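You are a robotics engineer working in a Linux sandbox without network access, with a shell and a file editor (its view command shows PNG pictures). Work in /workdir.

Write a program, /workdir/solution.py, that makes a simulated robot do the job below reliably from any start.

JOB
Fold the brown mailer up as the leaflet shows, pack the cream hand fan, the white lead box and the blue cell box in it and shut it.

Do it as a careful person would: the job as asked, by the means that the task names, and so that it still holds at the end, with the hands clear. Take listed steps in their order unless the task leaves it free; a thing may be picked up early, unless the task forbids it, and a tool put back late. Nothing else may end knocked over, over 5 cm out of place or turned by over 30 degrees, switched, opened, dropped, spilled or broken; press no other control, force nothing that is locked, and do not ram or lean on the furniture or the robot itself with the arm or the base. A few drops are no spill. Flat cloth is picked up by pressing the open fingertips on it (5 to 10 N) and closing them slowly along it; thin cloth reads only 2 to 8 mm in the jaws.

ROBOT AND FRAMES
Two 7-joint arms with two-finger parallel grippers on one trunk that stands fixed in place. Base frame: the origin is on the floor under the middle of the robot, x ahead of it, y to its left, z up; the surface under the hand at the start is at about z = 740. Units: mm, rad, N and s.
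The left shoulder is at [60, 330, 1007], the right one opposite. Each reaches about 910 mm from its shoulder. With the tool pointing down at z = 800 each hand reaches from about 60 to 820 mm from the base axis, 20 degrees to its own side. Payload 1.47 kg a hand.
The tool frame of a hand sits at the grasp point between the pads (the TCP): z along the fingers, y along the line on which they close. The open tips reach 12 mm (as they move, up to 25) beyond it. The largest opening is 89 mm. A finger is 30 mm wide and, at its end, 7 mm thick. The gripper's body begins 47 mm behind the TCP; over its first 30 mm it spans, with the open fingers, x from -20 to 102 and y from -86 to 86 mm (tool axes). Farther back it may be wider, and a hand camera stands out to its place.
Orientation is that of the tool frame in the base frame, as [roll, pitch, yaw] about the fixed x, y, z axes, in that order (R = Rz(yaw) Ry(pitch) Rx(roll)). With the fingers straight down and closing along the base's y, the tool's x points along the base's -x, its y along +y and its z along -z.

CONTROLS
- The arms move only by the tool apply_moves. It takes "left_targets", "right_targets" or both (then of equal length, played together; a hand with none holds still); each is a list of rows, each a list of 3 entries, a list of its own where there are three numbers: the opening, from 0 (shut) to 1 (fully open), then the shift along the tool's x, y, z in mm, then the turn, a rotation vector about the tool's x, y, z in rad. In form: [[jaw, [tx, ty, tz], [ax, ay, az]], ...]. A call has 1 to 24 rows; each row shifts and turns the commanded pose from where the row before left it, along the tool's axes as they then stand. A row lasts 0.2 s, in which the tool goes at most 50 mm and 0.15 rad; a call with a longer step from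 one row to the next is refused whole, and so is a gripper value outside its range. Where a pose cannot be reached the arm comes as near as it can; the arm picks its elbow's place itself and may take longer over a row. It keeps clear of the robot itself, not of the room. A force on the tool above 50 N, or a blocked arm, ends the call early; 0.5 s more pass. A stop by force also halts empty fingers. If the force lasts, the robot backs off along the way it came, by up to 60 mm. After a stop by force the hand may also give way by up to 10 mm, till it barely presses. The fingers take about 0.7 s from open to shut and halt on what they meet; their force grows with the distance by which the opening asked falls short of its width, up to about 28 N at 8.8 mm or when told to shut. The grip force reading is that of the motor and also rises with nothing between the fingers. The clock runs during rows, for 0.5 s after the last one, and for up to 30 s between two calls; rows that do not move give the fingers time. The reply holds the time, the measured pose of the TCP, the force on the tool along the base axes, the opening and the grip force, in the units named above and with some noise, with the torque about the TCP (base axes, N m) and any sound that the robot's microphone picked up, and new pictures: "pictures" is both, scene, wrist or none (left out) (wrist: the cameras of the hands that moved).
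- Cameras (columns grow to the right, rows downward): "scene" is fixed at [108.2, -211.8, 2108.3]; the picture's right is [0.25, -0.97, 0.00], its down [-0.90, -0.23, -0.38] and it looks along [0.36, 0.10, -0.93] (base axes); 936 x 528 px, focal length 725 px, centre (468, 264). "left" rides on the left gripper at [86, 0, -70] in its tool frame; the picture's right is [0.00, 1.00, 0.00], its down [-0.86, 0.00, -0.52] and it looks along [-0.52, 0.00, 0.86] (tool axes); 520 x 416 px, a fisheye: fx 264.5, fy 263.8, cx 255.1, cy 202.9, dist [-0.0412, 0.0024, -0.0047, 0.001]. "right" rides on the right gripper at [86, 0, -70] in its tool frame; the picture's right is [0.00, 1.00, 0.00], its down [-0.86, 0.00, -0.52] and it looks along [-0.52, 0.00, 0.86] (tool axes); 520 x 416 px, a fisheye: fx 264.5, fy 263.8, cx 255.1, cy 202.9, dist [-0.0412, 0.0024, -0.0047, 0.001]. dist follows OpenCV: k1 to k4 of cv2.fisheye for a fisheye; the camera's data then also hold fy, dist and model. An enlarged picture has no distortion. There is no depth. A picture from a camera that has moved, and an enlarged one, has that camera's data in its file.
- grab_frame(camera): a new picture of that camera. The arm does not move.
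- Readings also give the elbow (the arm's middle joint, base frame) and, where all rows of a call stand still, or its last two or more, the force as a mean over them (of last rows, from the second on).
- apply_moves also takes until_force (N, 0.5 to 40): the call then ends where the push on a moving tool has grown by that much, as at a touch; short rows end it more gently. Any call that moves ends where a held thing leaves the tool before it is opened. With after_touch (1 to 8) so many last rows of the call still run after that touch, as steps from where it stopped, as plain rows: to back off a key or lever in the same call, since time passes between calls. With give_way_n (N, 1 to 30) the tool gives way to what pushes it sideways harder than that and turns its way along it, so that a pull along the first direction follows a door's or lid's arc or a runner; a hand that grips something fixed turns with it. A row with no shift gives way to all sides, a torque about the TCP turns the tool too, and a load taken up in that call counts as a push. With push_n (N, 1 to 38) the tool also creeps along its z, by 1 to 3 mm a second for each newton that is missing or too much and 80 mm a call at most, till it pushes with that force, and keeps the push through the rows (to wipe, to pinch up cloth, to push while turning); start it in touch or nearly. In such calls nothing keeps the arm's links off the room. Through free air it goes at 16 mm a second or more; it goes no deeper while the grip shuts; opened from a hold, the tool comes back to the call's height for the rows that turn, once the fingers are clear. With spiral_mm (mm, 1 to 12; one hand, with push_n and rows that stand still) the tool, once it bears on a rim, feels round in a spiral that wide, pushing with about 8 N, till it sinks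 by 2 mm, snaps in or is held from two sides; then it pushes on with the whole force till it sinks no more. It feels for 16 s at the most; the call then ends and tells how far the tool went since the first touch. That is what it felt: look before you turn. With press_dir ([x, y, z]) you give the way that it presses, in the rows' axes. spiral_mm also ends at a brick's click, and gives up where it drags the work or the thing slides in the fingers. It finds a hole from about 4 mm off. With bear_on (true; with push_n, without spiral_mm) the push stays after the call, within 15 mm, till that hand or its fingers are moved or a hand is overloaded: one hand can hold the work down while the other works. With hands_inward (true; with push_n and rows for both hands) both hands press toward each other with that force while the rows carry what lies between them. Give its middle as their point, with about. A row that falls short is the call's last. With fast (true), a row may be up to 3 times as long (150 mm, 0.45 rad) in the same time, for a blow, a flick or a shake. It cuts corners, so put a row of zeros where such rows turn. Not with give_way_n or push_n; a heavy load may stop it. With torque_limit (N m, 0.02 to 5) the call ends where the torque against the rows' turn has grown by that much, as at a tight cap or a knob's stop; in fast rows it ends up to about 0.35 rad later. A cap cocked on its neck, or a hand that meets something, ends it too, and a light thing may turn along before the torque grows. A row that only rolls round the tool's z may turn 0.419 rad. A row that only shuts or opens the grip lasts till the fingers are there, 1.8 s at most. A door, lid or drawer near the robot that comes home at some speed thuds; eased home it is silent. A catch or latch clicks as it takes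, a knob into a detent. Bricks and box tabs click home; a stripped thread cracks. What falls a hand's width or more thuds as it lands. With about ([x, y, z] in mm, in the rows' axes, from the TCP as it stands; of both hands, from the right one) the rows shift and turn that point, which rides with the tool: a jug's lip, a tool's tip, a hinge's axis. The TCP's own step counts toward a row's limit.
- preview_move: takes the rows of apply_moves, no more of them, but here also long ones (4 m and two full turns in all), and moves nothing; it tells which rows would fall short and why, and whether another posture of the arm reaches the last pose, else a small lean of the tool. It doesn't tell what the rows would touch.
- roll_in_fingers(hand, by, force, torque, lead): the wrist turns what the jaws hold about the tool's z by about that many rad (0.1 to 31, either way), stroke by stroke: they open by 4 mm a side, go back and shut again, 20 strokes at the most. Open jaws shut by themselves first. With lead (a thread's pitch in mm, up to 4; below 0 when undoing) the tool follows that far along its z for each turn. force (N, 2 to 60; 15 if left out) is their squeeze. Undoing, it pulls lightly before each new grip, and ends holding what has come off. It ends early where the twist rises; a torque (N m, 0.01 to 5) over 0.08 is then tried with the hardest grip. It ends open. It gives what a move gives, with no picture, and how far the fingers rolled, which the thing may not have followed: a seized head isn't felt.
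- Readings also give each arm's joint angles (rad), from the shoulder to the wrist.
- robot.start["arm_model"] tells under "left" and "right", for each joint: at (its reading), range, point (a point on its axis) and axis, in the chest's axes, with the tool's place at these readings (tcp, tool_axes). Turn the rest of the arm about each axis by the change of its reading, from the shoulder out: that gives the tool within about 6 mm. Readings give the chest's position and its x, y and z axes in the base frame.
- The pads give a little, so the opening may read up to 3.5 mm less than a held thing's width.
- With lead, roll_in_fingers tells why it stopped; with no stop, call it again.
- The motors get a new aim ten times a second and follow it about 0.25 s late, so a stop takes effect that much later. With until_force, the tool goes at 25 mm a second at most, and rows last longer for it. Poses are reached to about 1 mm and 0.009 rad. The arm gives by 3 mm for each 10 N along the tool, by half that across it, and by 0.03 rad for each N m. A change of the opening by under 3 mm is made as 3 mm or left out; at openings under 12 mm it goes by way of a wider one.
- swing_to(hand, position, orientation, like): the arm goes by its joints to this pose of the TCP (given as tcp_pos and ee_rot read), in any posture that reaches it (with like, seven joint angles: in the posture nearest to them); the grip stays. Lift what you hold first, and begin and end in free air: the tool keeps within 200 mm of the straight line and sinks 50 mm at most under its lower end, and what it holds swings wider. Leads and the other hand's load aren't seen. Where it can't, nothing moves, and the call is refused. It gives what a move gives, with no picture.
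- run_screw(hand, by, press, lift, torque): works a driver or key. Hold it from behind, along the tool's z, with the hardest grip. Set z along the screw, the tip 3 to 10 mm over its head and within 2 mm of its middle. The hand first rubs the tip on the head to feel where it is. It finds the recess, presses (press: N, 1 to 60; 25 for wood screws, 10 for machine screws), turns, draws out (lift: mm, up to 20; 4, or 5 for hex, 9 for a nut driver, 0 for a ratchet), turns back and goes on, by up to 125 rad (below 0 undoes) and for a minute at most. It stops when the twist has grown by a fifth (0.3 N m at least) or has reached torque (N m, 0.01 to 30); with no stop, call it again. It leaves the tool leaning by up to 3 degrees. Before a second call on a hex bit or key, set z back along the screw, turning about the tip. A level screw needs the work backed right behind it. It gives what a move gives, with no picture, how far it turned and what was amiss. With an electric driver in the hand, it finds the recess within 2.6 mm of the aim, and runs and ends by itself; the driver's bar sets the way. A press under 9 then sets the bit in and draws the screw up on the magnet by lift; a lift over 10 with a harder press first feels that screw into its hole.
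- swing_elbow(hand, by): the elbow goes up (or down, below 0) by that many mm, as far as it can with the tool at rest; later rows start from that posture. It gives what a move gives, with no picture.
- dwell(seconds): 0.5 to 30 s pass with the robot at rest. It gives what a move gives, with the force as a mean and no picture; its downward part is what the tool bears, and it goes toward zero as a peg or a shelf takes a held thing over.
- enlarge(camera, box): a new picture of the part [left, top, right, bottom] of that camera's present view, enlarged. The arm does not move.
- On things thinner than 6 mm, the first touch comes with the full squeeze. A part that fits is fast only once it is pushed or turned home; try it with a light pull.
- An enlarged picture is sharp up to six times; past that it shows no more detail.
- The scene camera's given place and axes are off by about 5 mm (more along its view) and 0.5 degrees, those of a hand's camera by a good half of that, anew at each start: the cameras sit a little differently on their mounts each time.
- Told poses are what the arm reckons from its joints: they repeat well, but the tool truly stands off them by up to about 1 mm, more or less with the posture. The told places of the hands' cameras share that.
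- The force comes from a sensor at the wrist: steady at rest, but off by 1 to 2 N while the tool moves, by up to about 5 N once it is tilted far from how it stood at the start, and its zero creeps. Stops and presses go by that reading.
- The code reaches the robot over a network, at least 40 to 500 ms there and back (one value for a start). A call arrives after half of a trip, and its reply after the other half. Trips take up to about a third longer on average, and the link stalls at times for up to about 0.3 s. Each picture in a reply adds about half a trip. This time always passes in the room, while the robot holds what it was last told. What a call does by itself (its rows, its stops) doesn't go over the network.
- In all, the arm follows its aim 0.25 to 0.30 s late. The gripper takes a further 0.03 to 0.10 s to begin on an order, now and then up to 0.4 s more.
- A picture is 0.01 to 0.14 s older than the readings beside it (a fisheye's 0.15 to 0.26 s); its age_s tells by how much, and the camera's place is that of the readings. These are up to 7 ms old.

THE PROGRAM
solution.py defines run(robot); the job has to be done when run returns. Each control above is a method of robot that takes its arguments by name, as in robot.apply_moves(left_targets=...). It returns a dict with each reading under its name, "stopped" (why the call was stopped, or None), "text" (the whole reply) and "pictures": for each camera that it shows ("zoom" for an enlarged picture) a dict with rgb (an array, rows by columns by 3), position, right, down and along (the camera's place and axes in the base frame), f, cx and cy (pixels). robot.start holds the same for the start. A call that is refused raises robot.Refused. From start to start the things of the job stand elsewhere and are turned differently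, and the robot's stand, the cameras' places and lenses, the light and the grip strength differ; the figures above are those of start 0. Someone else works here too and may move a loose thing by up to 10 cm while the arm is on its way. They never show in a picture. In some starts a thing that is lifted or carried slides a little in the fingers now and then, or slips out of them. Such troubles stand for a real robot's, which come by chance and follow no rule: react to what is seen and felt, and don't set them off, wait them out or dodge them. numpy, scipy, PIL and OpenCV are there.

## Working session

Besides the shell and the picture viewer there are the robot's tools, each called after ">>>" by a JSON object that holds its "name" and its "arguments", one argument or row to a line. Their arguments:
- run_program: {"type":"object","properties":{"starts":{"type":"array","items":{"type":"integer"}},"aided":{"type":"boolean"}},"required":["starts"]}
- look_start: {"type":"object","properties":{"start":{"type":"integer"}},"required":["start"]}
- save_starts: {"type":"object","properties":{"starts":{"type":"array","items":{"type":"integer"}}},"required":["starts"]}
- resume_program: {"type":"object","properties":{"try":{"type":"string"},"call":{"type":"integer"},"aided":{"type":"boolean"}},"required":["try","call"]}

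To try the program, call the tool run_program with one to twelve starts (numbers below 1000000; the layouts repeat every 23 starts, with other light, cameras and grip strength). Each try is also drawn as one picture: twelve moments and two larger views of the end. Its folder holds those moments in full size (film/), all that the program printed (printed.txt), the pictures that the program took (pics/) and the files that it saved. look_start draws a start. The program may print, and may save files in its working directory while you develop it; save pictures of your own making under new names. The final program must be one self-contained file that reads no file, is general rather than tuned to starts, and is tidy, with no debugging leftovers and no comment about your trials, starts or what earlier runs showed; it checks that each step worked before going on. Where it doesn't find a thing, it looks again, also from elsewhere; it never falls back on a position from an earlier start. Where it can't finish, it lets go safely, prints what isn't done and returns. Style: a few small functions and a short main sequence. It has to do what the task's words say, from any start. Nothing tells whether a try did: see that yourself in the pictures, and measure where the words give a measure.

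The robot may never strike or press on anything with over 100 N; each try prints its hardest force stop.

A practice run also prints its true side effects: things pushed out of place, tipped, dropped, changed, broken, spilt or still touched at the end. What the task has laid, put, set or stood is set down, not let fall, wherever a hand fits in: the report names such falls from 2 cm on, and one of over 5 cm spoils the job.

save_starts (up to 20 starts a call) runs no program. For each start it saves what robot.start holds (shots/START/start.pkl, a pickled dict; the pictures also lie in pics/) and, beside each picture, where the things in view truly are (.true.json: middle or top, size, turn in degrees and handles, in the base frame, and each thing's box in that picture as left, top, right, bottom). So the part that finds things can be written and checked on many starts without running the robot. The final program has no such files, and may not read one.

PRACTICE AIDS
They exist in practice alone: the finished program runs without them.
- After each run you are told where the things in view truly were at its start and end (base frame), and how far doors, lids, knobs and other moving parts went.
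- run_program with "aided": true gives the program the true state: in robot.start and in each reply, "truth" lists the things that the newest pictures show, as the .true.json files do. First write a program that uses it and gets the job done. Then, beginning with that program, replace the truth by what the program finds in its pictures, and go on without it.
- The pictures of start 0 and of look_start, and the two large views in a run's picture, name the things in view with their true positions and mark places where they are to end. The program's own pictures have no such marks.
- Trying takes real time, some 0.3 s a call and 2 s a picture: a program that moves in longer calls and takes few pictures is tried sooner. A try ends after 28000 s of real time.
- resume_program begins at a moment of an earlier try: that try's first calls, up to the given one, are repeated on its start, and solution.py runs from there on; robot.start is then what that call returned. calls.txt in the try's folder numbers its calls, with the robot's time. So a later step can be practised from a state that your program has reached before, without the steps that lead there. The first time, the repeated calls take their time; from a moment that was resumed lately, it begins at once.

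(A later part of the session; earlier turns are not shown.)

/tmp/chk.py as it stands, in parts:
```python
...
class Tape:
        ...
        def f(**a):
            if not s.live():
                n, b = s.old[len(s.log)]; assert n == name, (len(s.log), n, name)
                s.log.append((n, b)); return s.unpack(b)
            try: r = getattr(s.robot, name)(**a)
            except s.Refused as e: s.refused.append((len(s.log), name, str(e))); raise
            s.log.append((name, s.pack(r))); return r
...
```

>>> {"name": "run_program", "arguments": {
  "starts": [1013,1018,1022,1025,1030,1033]
}}

```text
start 1013: the program ran to its end; ended at 699 s after 293 calls; force stops 0; side effects: none; picture: runs/093_start1013/film.png
truly, at the start (base frame, mm): brown mailer middle [350.0, 66.0, 741.0], turned -97.0 degrees; cream hand fan middle [414.0, 423.0, 761.0], turned -58.0 degrees; brown mailer inside top [354.0, 66.0, 743.0], turned -97.0 degrees; white lead box middle [612.0, -282.0, 750.0], turned -119.0 degrees; blue cell box middle [356.0, -295.0, 751.0], turned -147.0 degrees; brown mailer left back ear middle [476.0, 201.0, 741.0], turned to 0.0 degrees (shut 90.0, open 0.0); brown mailer left outer wall middle [368.0, 217.0, 741.0], turned to 0.0 degrees (shut 90.0, open 0.0); brown mailer left wall top middle [373.0, 255.0, 741.0], turned to 0.0 degrees (shut 90.0, open 0.0); brown mailer left lid wing middle [586.0, 171.0, 741.0], turned to 0.0 degrees (shut 90.0, open 0.0); brown mailer left inner wall middle [377.0, 291.0, 741.0], turned to 0.0 degrees (shut 90.0, open 0.0); brown mailer back wall middle [459.0, 53.0, 741.0], turned to -0.0 degrees (shut 90.0, open 0.0); brown mailer right back ear middle [440.0, -96.0,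 741.0], turned to 0.0 degrees (shut 90.0, open 0.0); brown mailer lid middle [567.0, 39.0, 741.0], turned to -0.0 degrees (shut 90.0, open 0.0); brown mailer left front ear middle [260.0, 228.0, 741.0], turned to -0.0 degrees (shut 90.0, open 0.0); brown mailer right wall top middle [326.0, -122.0, 741.0], turned to 0.0 degrees (shut 90.0, open 0.0); brown mailer right lid wing middle [553.0, -93.0, 741.0], turned to 0.0 degrees (shut 90.0, open 0.0)
truly, at the end (base frame, mm): brown mailer left wall top middle [449.0, 115.0, 810.0], turned to 86.1 degrees (shut 90.0, open 0.0); brown mailer right wall top middle [448.0, -116.0, 810.0], turned to 86.2 degrees (shut 90.0, open 0.0); brown mailer left outer wall middle [449.0, 118.0, 776.0], turned to 89.6 degrees (shut 90.0, open 0.0); brown mailer right outer wall middle [448.0, -119.0, 776.0], turned to 89.6 degrees (shut 90.0, open 0.0); brown mailer left lid wing middle [448.0, 102.0, 782.0], turned to 99.9 degrees (shut 90.0, open 0.0); brown mailer right lid wing middle [447.0, -105.0, 782.0], turned to 96.9 degrees (shut 90.0, open 0.0); brown mailer left inner wall middle [449.0, 111.0, 776.0], turned to 93.3 degrees (shut 90.0, open 0.0); brown mailer right inner wall middle [448.0, -112.0, 776.0], turned to 93.2 degrees (shut 90.0, open 0.0); brown mailer lid middle [449.0, -1.0, 808.0], turned to 90.2 degrees (shut 90.0, open 0.0); brown mailer tuck flap middle [375.0, 0.0, 776.0], turned to 89.5 degrees (shut 90.0, open 0.0); brown mailer front wall middle [372.0, 0.0, 775.0], turned to 89.2 degrees (shut 90.0, open 0.0); brown mailer back wall middle [525.0, -1.0, 776.0], turned to 91.0 degrees (shut 90.0, open 0.0)
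truly, parts that move: brown mailer left back ear turns from 90 (shut) to 0 (open) degrees: 0 at the start, -76.7 to 157.8 on the way, 89.7 at the end; brown mailer left outer wall turns from 90 (shut) to 0 (open) degrees: 0 at the start, -0.1 to 90.1 on the way, 89.6 at the end; brown mailer left wall top turns from 90 (shut) to 0 (open) degrees: 0 at the start, 0 to 99.1 on the way, 86.1 at the end; brown mailer left lid wing turns from 90 (shut) to 0 (open) degrees: 0 at the start, 0 to 172 on the way, 99.9 at the end; brown mailer left inner wall turns from 90 (shut) to 0 (open) degrees: 0 at the start, 0 to 106.4 on the way, 93.3 at the end; brown mailer back wall turns from 90 (shut) to 0 (open) degrees: -0 at the start, -0 to 161.7 on the way, 91 at the end; brown mailer right back ear turns from 90 (shut) to 0 (open) degrees: 0 at the start, -76.7 to 167.3 on the way, 89.7 at the end; brown mailer lid turns from 90 (shut) to 0 (open) degrees: -0 at the start, -2.5 to 90.3 on the way, 90.2 at the end

start 1018: the program ran to its end; ended at 607 s after 265 calls; force stops 0; side effects: none; picture: runs/093_start1018/film.png
truly, at the start (base frame, mm): brown mailer middle [530.0, -21.0, 741.0], turned -84.0 degrees; cream hand fan middle [668.0, 297.0, 761.0], turned -102.0 degrees; brown mailer inside top [534.0, -20.0, 743.0], turned -84.0 degrees; white lead box middle [662.0, -371.0, 750.0], turned 111.0 degrees; blue cell box middle [692.0, -220.0, 751.0], turned -122.0 degrees; brown mailer right inner wall middle [552.0, -246.0, 741.0], turned to 0.0 degrees (shut 90.0, open 0.0); brown mailer right wall top middle [549.0, -210.0, 741.0], turned to 0.0 degrees (shut 90.0, open 0.0); brown mailer right front ear middle [436.0, -181.0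, 741.0], turned to -0.0 degrees (shut 90.0, open 0.0); brown mailer right outer wall middle [545.0, -172.0, 741.0], turned to 0.0 degrees (shut 90.0, open 0.0); brown mailer left front ear middle [407.0, 118.0, 741.0], turned to -0.0 degrees (shut 90.0, open 0.0); brown mailer left outer wall middle [515.0, 131.0, 741.0], turned to 0.0 degrees (shut 90.0, open 0.0); brown mailer left wall top middle [511.0, 168.0, 741.0], turned to 0.0 degrees (shut 90.0, open 0.0); brown mailer left inner wall middle [508.0, 205.0, 741.0], turned to 0.0 degrees (shut 90.0, open 0.0); brown mailer right back ear middle [654.0, -159.0, 741.0], turned to 0.0 degrees (shut 90.0, open 0.0); brown mailer front wall middle [420.0, -32.0, 741.0], turned to 0.0 degrees (shut 90.0, open 0.0); brown mailer left back ear middle [624.0, 139.0, 741.0], turned to 0.0 degrees (shut 90.0, open 0.0)
truly, at the end (base frame, mm): brown mailer middle [518.0, 7.0, 741.0], turned -88.0 degrees; brown mailer right wall top middle [521.0, -108.0, 810.0], turned to 85.4 degrees (shut 90.0, open 0.0); brown mailer left wall top middle [514.0, 123.0, 810.0], turned to 86.5 degrees (shut 90.0, open 0.0); brown mailer right outer wall middle [521.0, -111.0, 776.0], turned to 89.6 degrees (shut 90.0, open 0.0); brown mailer right lid wing middle [519.0, -97.0, 782.0], turned to 94.7 degrees (shut 90.0, open 0.0); brown mailer left outer wall middle [514.0, 126.0, 776.0], turned to 89.6 degrees (shut 90.0, open 0.0); brown mailer left lid wing middle [513.0, 110.0, 782.0], turned to 99.1 degrees (shut 90.0, open 0.0); brown mailer right inner wall middle [521.0, -104.0, 776.0], turned to 94.0 degrees (shut 90.0, open 0.0); brown mailer left inner wall middle [514.0, 119.0, 776.0], turned to 92.9 degrees (shut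 90.0, open 0.0); brown mailer lid middle [518.0, 7.0, 808.0], turned to 90.4 degrees (shut 90.0, open 0.0); brown mailer tuck flap middle [444.0, 5.0, 776.0], turned to 89.3 degrees (shut 90.0, open 0.0); brown mailer front wall middle [441.0, 5.0, 775.0], turned to 89.2 degrees (shut 90.0, open 0.0); brown mailer back wall middle [594.0, 10.0, 776.0], turned to 90.9 degrees (shut 90.0, open 0.0)
truly, parts that move: brown mailer right inner wall turns from 90 (shut) to 0 (open) degrees: 0 at the start, 0 to 108 on the way, 94 at the end; brown mailer right wall top turns from 90 (shut) to 0 (open) degrees: 0 at the start, -0.1 to 98.7 on the way, 85.4 at the end; brown mailer right front ear turns from 90 (shut) to 0 (open) degrees: -0 at the start, -20.1 to 157.2 on the way, 89.6 at the end; brown mailer right outer wall turns from 90 (shut) to 0 (open) degrees: 0 at the start, -0.2 to 90 on the way, 89.6 at the end; brown mailer left front ear turns from 90 (shut) to 0 (open) degrees: -0 at the start, -20.1 to 157.4 on the way, 89.6 at the end; brown mailer left outer wall turns from 90 (shut) to 0 (open) degrees: 0 at the start, -0.1 to 90.2 on the way, 89.6 at the end; brown mailer left wall top turns from 90 (shut) to 0 (open) degrees: 0 at the start, 0 to 99 on the way, 86.5 at the end; brown mailer left inner wall turns from 90 (shut) to 0 (open) degrees: 0 at the start, 0 to 108.8 on the way, 92.9 at the end

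start 1022: the program ran to its end; ended at 750 s after 295 calls; force stops 0; side effects: none; picture: runs/093_start1022/film.png
truly, at the start (base frame, mm): brown mailer middle [378.0, 1.0, 741.0], turned -82.0 degrees; cream hand fan middle [364.0, 380.0, 761.0], turned -123.0 degrees; brown mailer inside top [382.0, 1.0, 743.0], turned -82.0 degrees; white lead box middle [549.0, -243.0, 750.0], turned -88.0 degrees; blue cell box middle [289.0, -343.0, 751.0], turned 120.0 degrees; brown mailer left back ear middle [466.0, 164.0, 741.0], turned to 0.0 degrees (shut 90.0, open 0.0); brown mailer right wall top middle [404.0, -187.0, 741.0], turned to 0.0 degrees (shut 90.0, open 0.0); brown mailer right inner wall middle [409.0, -224.0, 741.0], turned to 0.0 degrees (shut 90.0, open 0.0); brown mailer right outer wall middle [399.0, -150.0, 741.0], turned to 0.0 degrees (shut 90.0, open 0.0); brown mailer back wall middle [488.0, 16.0, 741.0], turned to -0.0 degrees (shut 90.0, open 0.0); brown mailer left outer wall middle [357.0, 152.0, 741.0], turned to 0.0 degrees (shut 90.0, open 0.0); brown mailer right back ear middle [507.0, -133.0, 741.0], turned to 0.0 degrees (shut 90.0, open 0.0); brown mailer left wall top middle [352.0, 189.0, 741.0], turned to 0.0 degrees (shut 90.0, open 0.0); brown mailer left lid wing middle [580.0, 162.0, 741.0], turned to 0.0 degrees (shut 90.0, open 0.0); brown mailer right front ear middle [290.0, -163.0, 741.0], turned to -0.0 degrees (shut 90.0, open 0.0); brown mailer lid middle [595.0, 30.0, 741.0], turned to -0.0 degrees (shut 90.0, open 0.0)
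truly, at the end (base frame, mm): brown mailer middle [459.0, 1.0, 741.0], turned -89.0 degrees; brown mailer right wall top middle [461.0, -115.0, 810.0], turned to 87.3 degrees (shut 90.0, open 0.0); brown mailer left wall top middle [457.0, 116.0, 810.0], turned to 86.5 degrees (shut 90.0, open 0.0); brown mailer right outer wall middle [461.0, -118.0, 776.0], turned to 89.6 degrees (shut 90.0, open 0.0); brown mailer left outer wall middle [457.0, 119.0, 776.0], turned to 89.6 degrees (shut 90.0, open 0.0); brown mailer right lid wing middle [459.0, -103.0, 782.0], turned to 97.2 degrees (shut 90.0, open 0.0); brown mailer left lid wing middle [456.0, 102.0, 782.0], turned to 101.8 degrees (shut 90.0, open 0.0); brown mailer right inner wall middle [461.0, -111.0, 776.0], turned to 92.1 degrees (shut 90.0, open 0.0); brown mailer left inner wall middle [457.0, 112.0, 776.0], turned to 92.9 degrees (shut 90.0, open 0.0); brown mailer lid middle [459.0, 1.0, 808.0], turned to 90.5 degrees (shut 90.0, open 0.0); brown mailer front wall middle [382.0, -1.0, 775.0], turned to 89.1 degrees (shut 90.0, open 0.0); brown mailer tuck flap middle [385.0, -1.0, 775.0], turned to 89.2 degrees (shut 90.0, open 0.0); brown mailer back wall middle [535.0, 2.0, 776.0], turned to 91.1 degrees (shut 90.0, open 0.0)
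truly, parts that move: brown mailer left back ear turns from 90 (shut) to 0 (open) degrees: 0 at the start, -75.1 to 158.2 on the way, 89.7 at the end; brown mailer right wall top turns from 90 (shut) to 0 (open) degrees: 0 at the start, 0 to 98.8 on the way, 87.3 at the end; brown mailer right inner wall turns from 90 (shut) to 0 (open) degrees: 0 at the start, 0 to 108.4 on the way, 92.1 at the end; brown mailer right outer wall turns from 90 (shut) to 0 (open) degrees: 0 at the start, -0.1 to 90.1 on the way, 89.6 at the end; brown mailer back wall turns from 90 (shut) to 0 (open) degrees: -0 at the start, -0 to 161.3 on the way, 91.1 at the end; brown mailer left outer wall turns from 90 (shut) to 0 (open) degrees: 0 at the start, -0.1 to 90.1 on the way, 89.6 at the end; brown mailer right back ear turns from 90 (shut) to 0 (open) degrees: 0 at the start, -75.1 to 164.5 on the way, 89.7 at the end; brown mailer left wall top turns from 90 (shut) to 0 (open) degrees: 0 at the start, 0 to 99 on the way, 86.5 at the end

start 1025: the program ran to its end; ended at 667 s after 275 calls; force stops 0; side effects: none; picture: runs/093_start1025/film.png
truly, at the start (base frame, mm): brown mailer middle [508.0, -63.0, 741.0], turned -86.0 degrees; cream hand fan middle [608.0, 305.0, 761.0], turned -69.0 degrees; brown mailer inside top [512.0, -62.0, 743.0], turned -86.0 degrees; white lead box middle [643.0, -390.0, 750.0], turned -64.0 degrees; blue cell box middle [718.0, -297.0, 751.0], turned -61.0 degrees; brown mailer right inner wall middle [524.0, -289.0, 741.0], turned to 0.0 degrees (shut 90.0, open 0.0); brown mailer right wall top middle [521.0, -252.0, 741.0], turned to 0.0 degrees (shut 90.0, open 0.0); brown mailer right front ear middle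 [410.0, -220.0, 741.0], turned to -0.0 degrees (shut 90.0, open 0.0); brown mailer right outer wall middle [519.0, -215.0, 741.0], turned to 0.0 degrees (shut 90.0, open 0.0); brown mailer left front ear middle [389.0, 79.0, 741.0], turned to -0.0 degrees (shut 90.0, open 0.0); brown mailer right back ear middle [628.0, -204.0, 741.0], turned to 0.0 degrees (shut 90.0, open 0.0); brown mailer left outer wall middle [497.0, 90.0, 741.0], turned to 0.0 degrees (shut 90.0, open 0.0); brown mailer front wall middle [398.0, -70.0, 741.0], turned to 0.0 degrees (shut 90.0, open 0.0); brown mailer left wall top middle [495.0, 127.0, 741.0], turned to 0.0 degrees (shut 90.0, open 0.0); brown mailer left inner wall middle [492.0, 164.0, 741.0], turned to 0.0 degrees (shut 90.0, open 0.0); brown mailer left back ear middle [606.0, 95.0, 741.0], turned to 0.0 degrees (shut 90.0, open 0.0)
truly, at the end (base frame, mm): brown mailer middle [505.0, 1.0, 741.0], turned -89.0 degrees; brown mailer left wall top middle [503.0, 117.0, 810.0], turned to 86.6 degrees (shut 90.0, open 0.0); brown mailer right wall top middle [506.0, -114.0, 810.0], turned to 86.5 degrees (shut 90.0, open 0.0); brown mailer left outer wall middle [503.0, 120.0, 776.0], turned to 89.6 degrees (shut 90.0, open 0.0); brown mailer right outer wall middle [506.0, -117.0, 776.0], turned to 89.6 degrees (shut 90.0, open 0.0); brown mailer right lid wing middle [505.0, -103.0, 782.0], turned to 96.1 degrees (shut 90.0, open 0.0); brown mailer left lid wing middle [502.0, 103.0, 782.0], turned to 101.8 degrees (shut 90.0, open 0.0); brown mailer left inner wall middle [503.0, 113.0, 776.0], turned to 92.8 degrees (shut 90.0, open 0.0); brown mailer right inner wall middle [506.0, -110.0, 776.0], turned to 92.9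 degrees (shut 90.0, open 0.0); brown mailer lid middle [505.0, 1.0, 807.0], turned to 90.5 degrees (shut 90.0, open 0.0); brown mailer front wall middle [428.0, 0.0, 775.0], turned to 89.2 degrees (shut 90.0, open 0.0); brown mailer back wall middle [580.0, 2.0, 776.0], turned to 91.0 degrees (shut 90.0, open 0.0)
truly, parts that move: brown mailer right inner wall turns from 90 (shut) to 0 (open) degrees: 0 at the start, 0 to 106.8 on the way, 92.9 at the end; brown mailer right wall top turns from 90 (shut) to 0 (open) degrees: 0 at the start, 0 to 98.6 on the way, 86.5 at the end; brown mailer right front ear turns from 90 (shut) to 0 (open) degrees: -0 at the start, -18.9 to 158 on the way, 89.6 at the end; brown mailer right outer wall turns from 90 (shut) to 0 (open) degrees: 0 at the start, -0.1 to 90.1 on the way, 89.6 at the end; brown mailer left front ear turns from 90 (shut) to 0 (open) degrees: -0 at the start, -18.9 to 157.7 on the way, 89.6 at the end; brown mailer right back ear turns from 90 (shut) to 0 (open) degrees: 0 at the start, -73.4 to 166.8 on the way, 89.7 at the end; brown mailer left outer wall turns from 90 (shut) to 0 (open) degrees: 0 at the start, -0.1 to 90.1 on the way, 89.6 at the end; brown mailer front wall turns from 90 (shut) to 0 (open) degrees: 0 at the start, 0 to 144 on the way, 89.2 at the end

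start 1030: the program ran to its end; ended at 736 s after 326 calls; force stops 0; side effects: none; picture: runs/093_start1030/film.png
truly, at the start (base frame, mm): brown mailer middle [424.0, 477.0, 741.0], turned -25.0 degrees; cream hand fan middle [313.0, 741.0, 761.0], turned -75.0 degrees; brown mailer inside top [426.0, 480.0, 743.0], turned -25.0 degrees; white lead box middle [576.0, 190.0, 750.0], turned 52.0 degrees; blue cell box middle [710.0, 330.0, 751.0], turned 60.0 degrees; brown mailer back wall middle [471.0, 577.0, 741.0], turned to -0.0 degrees (shut 90.0, open 0.0); brown mailer front wall middle [377.0, 377.0, 741.0], turned to 0.0 degrees (shut 90.0, open 0.0); brown mailer right outer wall middle [562.0, 411.0, 741.0], turned to 0.0 degrees (shut 90.0, open 0.0); brown mailer left outer wall middle [286.0, 542.0, 741.0], turned to 0.0 degrees (shut 90.0, open 0.0); brown mailer right back ear middle [606.0, 511.0, 741.0], turned to 0.0 degrees (shut 90.0, open 0.0); brown mailer right front ear middle [512.0, 314.0, 741.0], turned to -0.0 degrees (shut 90.0, open 0.0); brown mailer right wall top middle [595.0, 395.0, 741.0], turned to 0.0 degrees (shut 90.0, open 0.0); brown mailer left back ear middle [335.0, 639.0, 741.0], turned to 0.0 degrees (shut 90.0, open 0.0); brown mailer left front ear middle [242.0, 442.0, 741.0], turned to -0.0 degrees (shut 90.0, open 0.0); brown mailer left wall top middle [252.0, 558.0, 741.0], turned to 0.0 degrees (shut 90.0, open 0.0); brown mailer lid middle [518.0, 675.0, 741.0], turned to -0.0 degrees (shut 90.0, open 0.0)
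truly, at the end (base frame, mm): brown mailer middle [507.0, 298.0, 741.0], turned -91.0 degrees; brown mailer left wall top middle [509.0, 413.0, 810.0], turned to 86.3 degrees (shut 90.0, open 0.0); brown mailer right wall top middle [505.0, 183.0, 810.0], turned to 85.6 degrees (shut 90.0, open 0.0); brown mailer left lid wing middle [508.0, 402.0, 785.0], turned to 97.0 degrees (shut 90.0, open 0.0); brown mailer left outer wall middle [509.0, 417.0, 776.0], turned to 89.6 degrees (shut 90.0, open 0.0); brown mailer right lid wing middle [504.0, 197.0, 785.0], turned to 103.1 degrees (shut 90.0, open 0.0); brown mailer right outer wall middle [505.0, 180.0, 776.0], turned to 89.6 degrees (shut 90.0, open 0.0); brown mailer left inner wall middle [509.0, 410.0, 776.0], turned to 93.1 degrees (shut 90.0, open 0.0); brown mailer right inner wall middle [505.0, 187.0, 776.0], turned to 93.7 degrees (shut 90.0, open 0.0); brown mailer lid middle [509.0, 298.0, 810.0], turned to 89.6 degrees (shut 90.0, open 0.0); brown mailer tuck flap middle [434.0, 299.0, 780.0], turned to 89.9 degrees (shut 90.0, open 0.0); brown mailer front wall middle [430.0, 300.0, 775.0], turned to 89.4 degrees (shut 90.0, open 0.0); brown mailer back wall middle [584.0, 297.0, 776.0], turned to 89.9 degrees (shut 90.0, open 0.0)
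truly, parts that move: brown mailer back wall turns from 90 (shut) to 0 (open) degrees: -0 at the start, -0.3 to 161.3 on the way, 89.9 at the end; brown mailer front wall turns from 90 (shut) to 0 (open) degrees: 0 at the start, 0 to 142.7 on the way, 89.4 at the end; brown mailer right outer wall turns from 90 (shut) to 0 (open) degrees: 0 at the start, -0.1 to 90.1 on the way, 89.6 at the end; brown mailer left outer wall turns from 90 (shut) to 0 (open) degrees: 0 at the start, -0.6 to 90.2 on the way, 89.6 at the end; brown mailer right back ear turns from 90 (shut) to 0 (open) degrees: 0 at the start, -75.2 to 162.4 on the way, 89.7 at the end; brown mailer right front ear turns from 90 (shut) to 0 (open) degrees: -0 at the start, -16.1 to 158.7 on the way, 89.6 at the end; brown mailer right wall top turns from 90 (shut) to 0 (open) degrees: 0 at the start, 0 to 98.8 on the way, 85.6 at the end; brown mailer left back ear turns from 90 (shut) to 0 (open) degrees: 0 at the start, -75.2 to 157.8 on the way, 89.6 at the end
Trouble in trying to raise the front wall: an arm falls short of its aim

start 1033: the program ran to its end; ended at 638 s after 281 calls; force stops 0; side effects: none; picture: runs/093_start1033/film.png
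truly, at the start (base frame, mm): brown mailer middle [450.0, 19.0, 741.0], turned -84.0 degrees; cream hand fan middle [582.0, 312.0, 761.0], turned -103.0 degrees; brown mailer inside top [454.0, 19.0, 743.0], turned -84.0 degrees; white lead box middle [530.0, -434.0, 750.0], turned 23.0 degrees; blue cell box middle [555.0, -294.0, 751.0], turned 134.0 degrees; brown mailer right inner wall middle [472.0, -207.0, 741.0], turned to 0.0 degrees (shut 90.0, open 0.0); brown mailer right wall top middle [468.0, -170.0, 741.0], turned to 0.0 degrees (shut 90.0, open 0.0); brown mailer right back ear middle [573.0, -120.0, 741.0], turned to 0.0 degrees (shut 90.0, open 0.0); brown mailer right outer wall middle [465.0, -133.0, 741.0], turned to 0.0 degrees (shut 90.0, open 0.0); brown mailer right front ear middle [356.0, -141.0, 741.0], turned to -0.0 degrees (shut 90.0, open 0.0); brown mailer right lid wing middle [683.0, -92.0, 741.0], turned to 0.0 degrees (shut 90.0, open 0.0); brown mailer left front ear middle [326.0, 157.0, 741.0], turned to -0.0 degrees (shut 90.0, open 0.0); brown mailer left outer wall middle [435.0, 170.0, 741.0], turned to 0.0 degrees (shut 90.0, open 0.0); brown mailer front wall middle [340.0, 8.0, 741.0], turned to 0.0 degrees (shut 90.0, open 0.0); brown mailer left wall top middle [431.0, 207.0, 741.0], turned to 0.0 degrees (shut 90.0, open 0.0); brown mailer left inner wall middle [428.0, 244.0, 741.0], turned to 0.0 degrees (shut 90.0, open 0.0)
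truly, at the end (base frame, mm): brown mailer middle [457.0, 3.0, 741.0], turned -89.0 degrees; brown mailer right wall top middle [459.0, -112.0, 810.0], turned to 86.2 degrees (shut 90.0, open 0.0); brown mailer left wall top middle [455.0, 118.0, 810.0], turned to 86.6 degrees (shut 90.0, open 0.0); brown mailer right outer wall middle [459.0, -115.0, 776.0], turned to 89.6 degrees (shut 90.0, open 0.0); brown mailer right lid wing middle [457.0, -101.0, 782.0], turned to 96.1 degrees (shut 90.0, open 0.0); brown mailer left outer wall middle [455.0, 122.0, 776.0], turned to 89.6 degrees (shut 90.0, open 0.0); brown mailer left lid wing middle [454.0, 106.0, 782.0], turned to 98.6 degrees (shut 90.0, open 0.0); brown mailer right inner wall middle [459.0, -108.0, 776.0], turned to 93.2 degrees (shut 90.0, open 0.0); brown mailer left inner wall middle [455.0, 115.0, 776.0], turned to 92.8 degrees (shut 90.0, open 0.0); brown mailer lid middle [457.0, 3.0, 808.0], turned to 90.1 degrees (shut 90.0, open 0.0); brown mailer tuck flap middle [383.0, 2.0, 776.0], turned to 89.6 degrees (shut 90.0, open 0.0); brown mailer front wall middle [380.0, 2.0, 775.0], turned to 89.1 degrees (shut 90.0, open 0.0); brown mailer back wall middle [533.0, 5.0, 776.0], turned to 91.1 degrees (shut 90.0, open 0.0)
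truly, parts that move: brown mailer right inner wall turns from 90 (shut) to 0 (open) degrees: 0 at the start, 0 to 109.1 on the way, 93.2 at the end; brown mailer right wall top turns from 90 (shut) to 0 (open) degrees: 0 at the start, 0 to 98.7 on the way, 86.2 at the end; brown mailer right back ear turns from 90 (shut) to 0 (open) degrees: 0 at the start, -74.1 to 166.2 on the way, 89.7 at the end; brown mailer right outer wall turns from 90 (shut) to 0 (open) degrees: 0 at the start, -0.2 to 90.1 on the way, 89.6 at the end; brown mailer right front ear turns from 90 (shut) to 0 (open) degrees: -0 at the start, -20.3 to 157.8 on the way, 89.6 at the end; brown mailer right lid wing turns from 90 (shut) to 0 (open) degrees: 0 at the start, 0 to 172 on the way, 96.1 at the end; brown mailer left front ear turns from 90 (shut) to 0 (open) degrees: -0 at the start, -20.3 to 158.1 on the way, 89.6 at the end; brown mailer left outer wall turns from 90 (shut) to 0 (open) degrees: 0 at the start, -0.1 to 90 on the way, 89.6 at the end
```

```bash
cd /workdir; ls runs/093_start1013 runs/093_start1013/film; ls runs/093_start1013/pics | grep png | tail -24 | tr '\n' ' '; cat > dev/ends.py <<'E'
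# ends.py RUN : per try, the left camera's look after packing and both last looks
import sys,glob,re,cv2,numpy as np
rows=[]
for d in sorted(glob.glob(f'/workdir/runs/{sys.argv[1]}_*')):
    n=sorted({int(re.search(r'(\d+)_',f.split('/')[-1])[1]) for f in glob.glob(d+'/pics/*_left.png') if glob.glob(f.replace('left','right'))})
    ims=[cv2.imread(f'{d}/pics/{k:03d}_{c}.png')[:340,40:480] for k,c in ((n[-4],'left'),(n[-4],'right'),(n[-1],'right'))]
    im=cv2.resize(np.hstack(ims),None,fx=.6,fy=.6,interpolation=cv2.INTER_AREA); cv2.putText(im,d.split('_')[-1],(5,20),0,.6,(0,255,255),2); rows.append(im)
if len(rows)%2: rows.append(rows[0]*0)
cv2.imwrite('/workdir/dev/ends.png',np.vstack([np.hstack(rows[i:i+2]) for i in range(0,len(rows),2)]))
E
python3 dev/ends.py 093
```

```text
runs/093_start1013:
calls.txt
film
film.png
pics
printed.txt
solution.py

runs/093_start1013/film:
00_0s.png
01_18s.png
02_52s.png
03_78s.png
04_120s.png
05_150s.png
06_210s.png
07_270s.png
08_384s.png
09_479s.png
10_631s.png
11_699s.png
217_right.png 243_left.png 243_right.png 248_left.png 250_left.png 256_left.png 259_right.png 261_right.png 263_right.png 265_right.png 272_right.png 274_right.png 276_right.png 283_right.png 288_left.png 288_right.png 302_left.png 302_right.png 319_left.png 319_right.png 332_left.png 332_right.png 340_left.png 340_right.png 
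```

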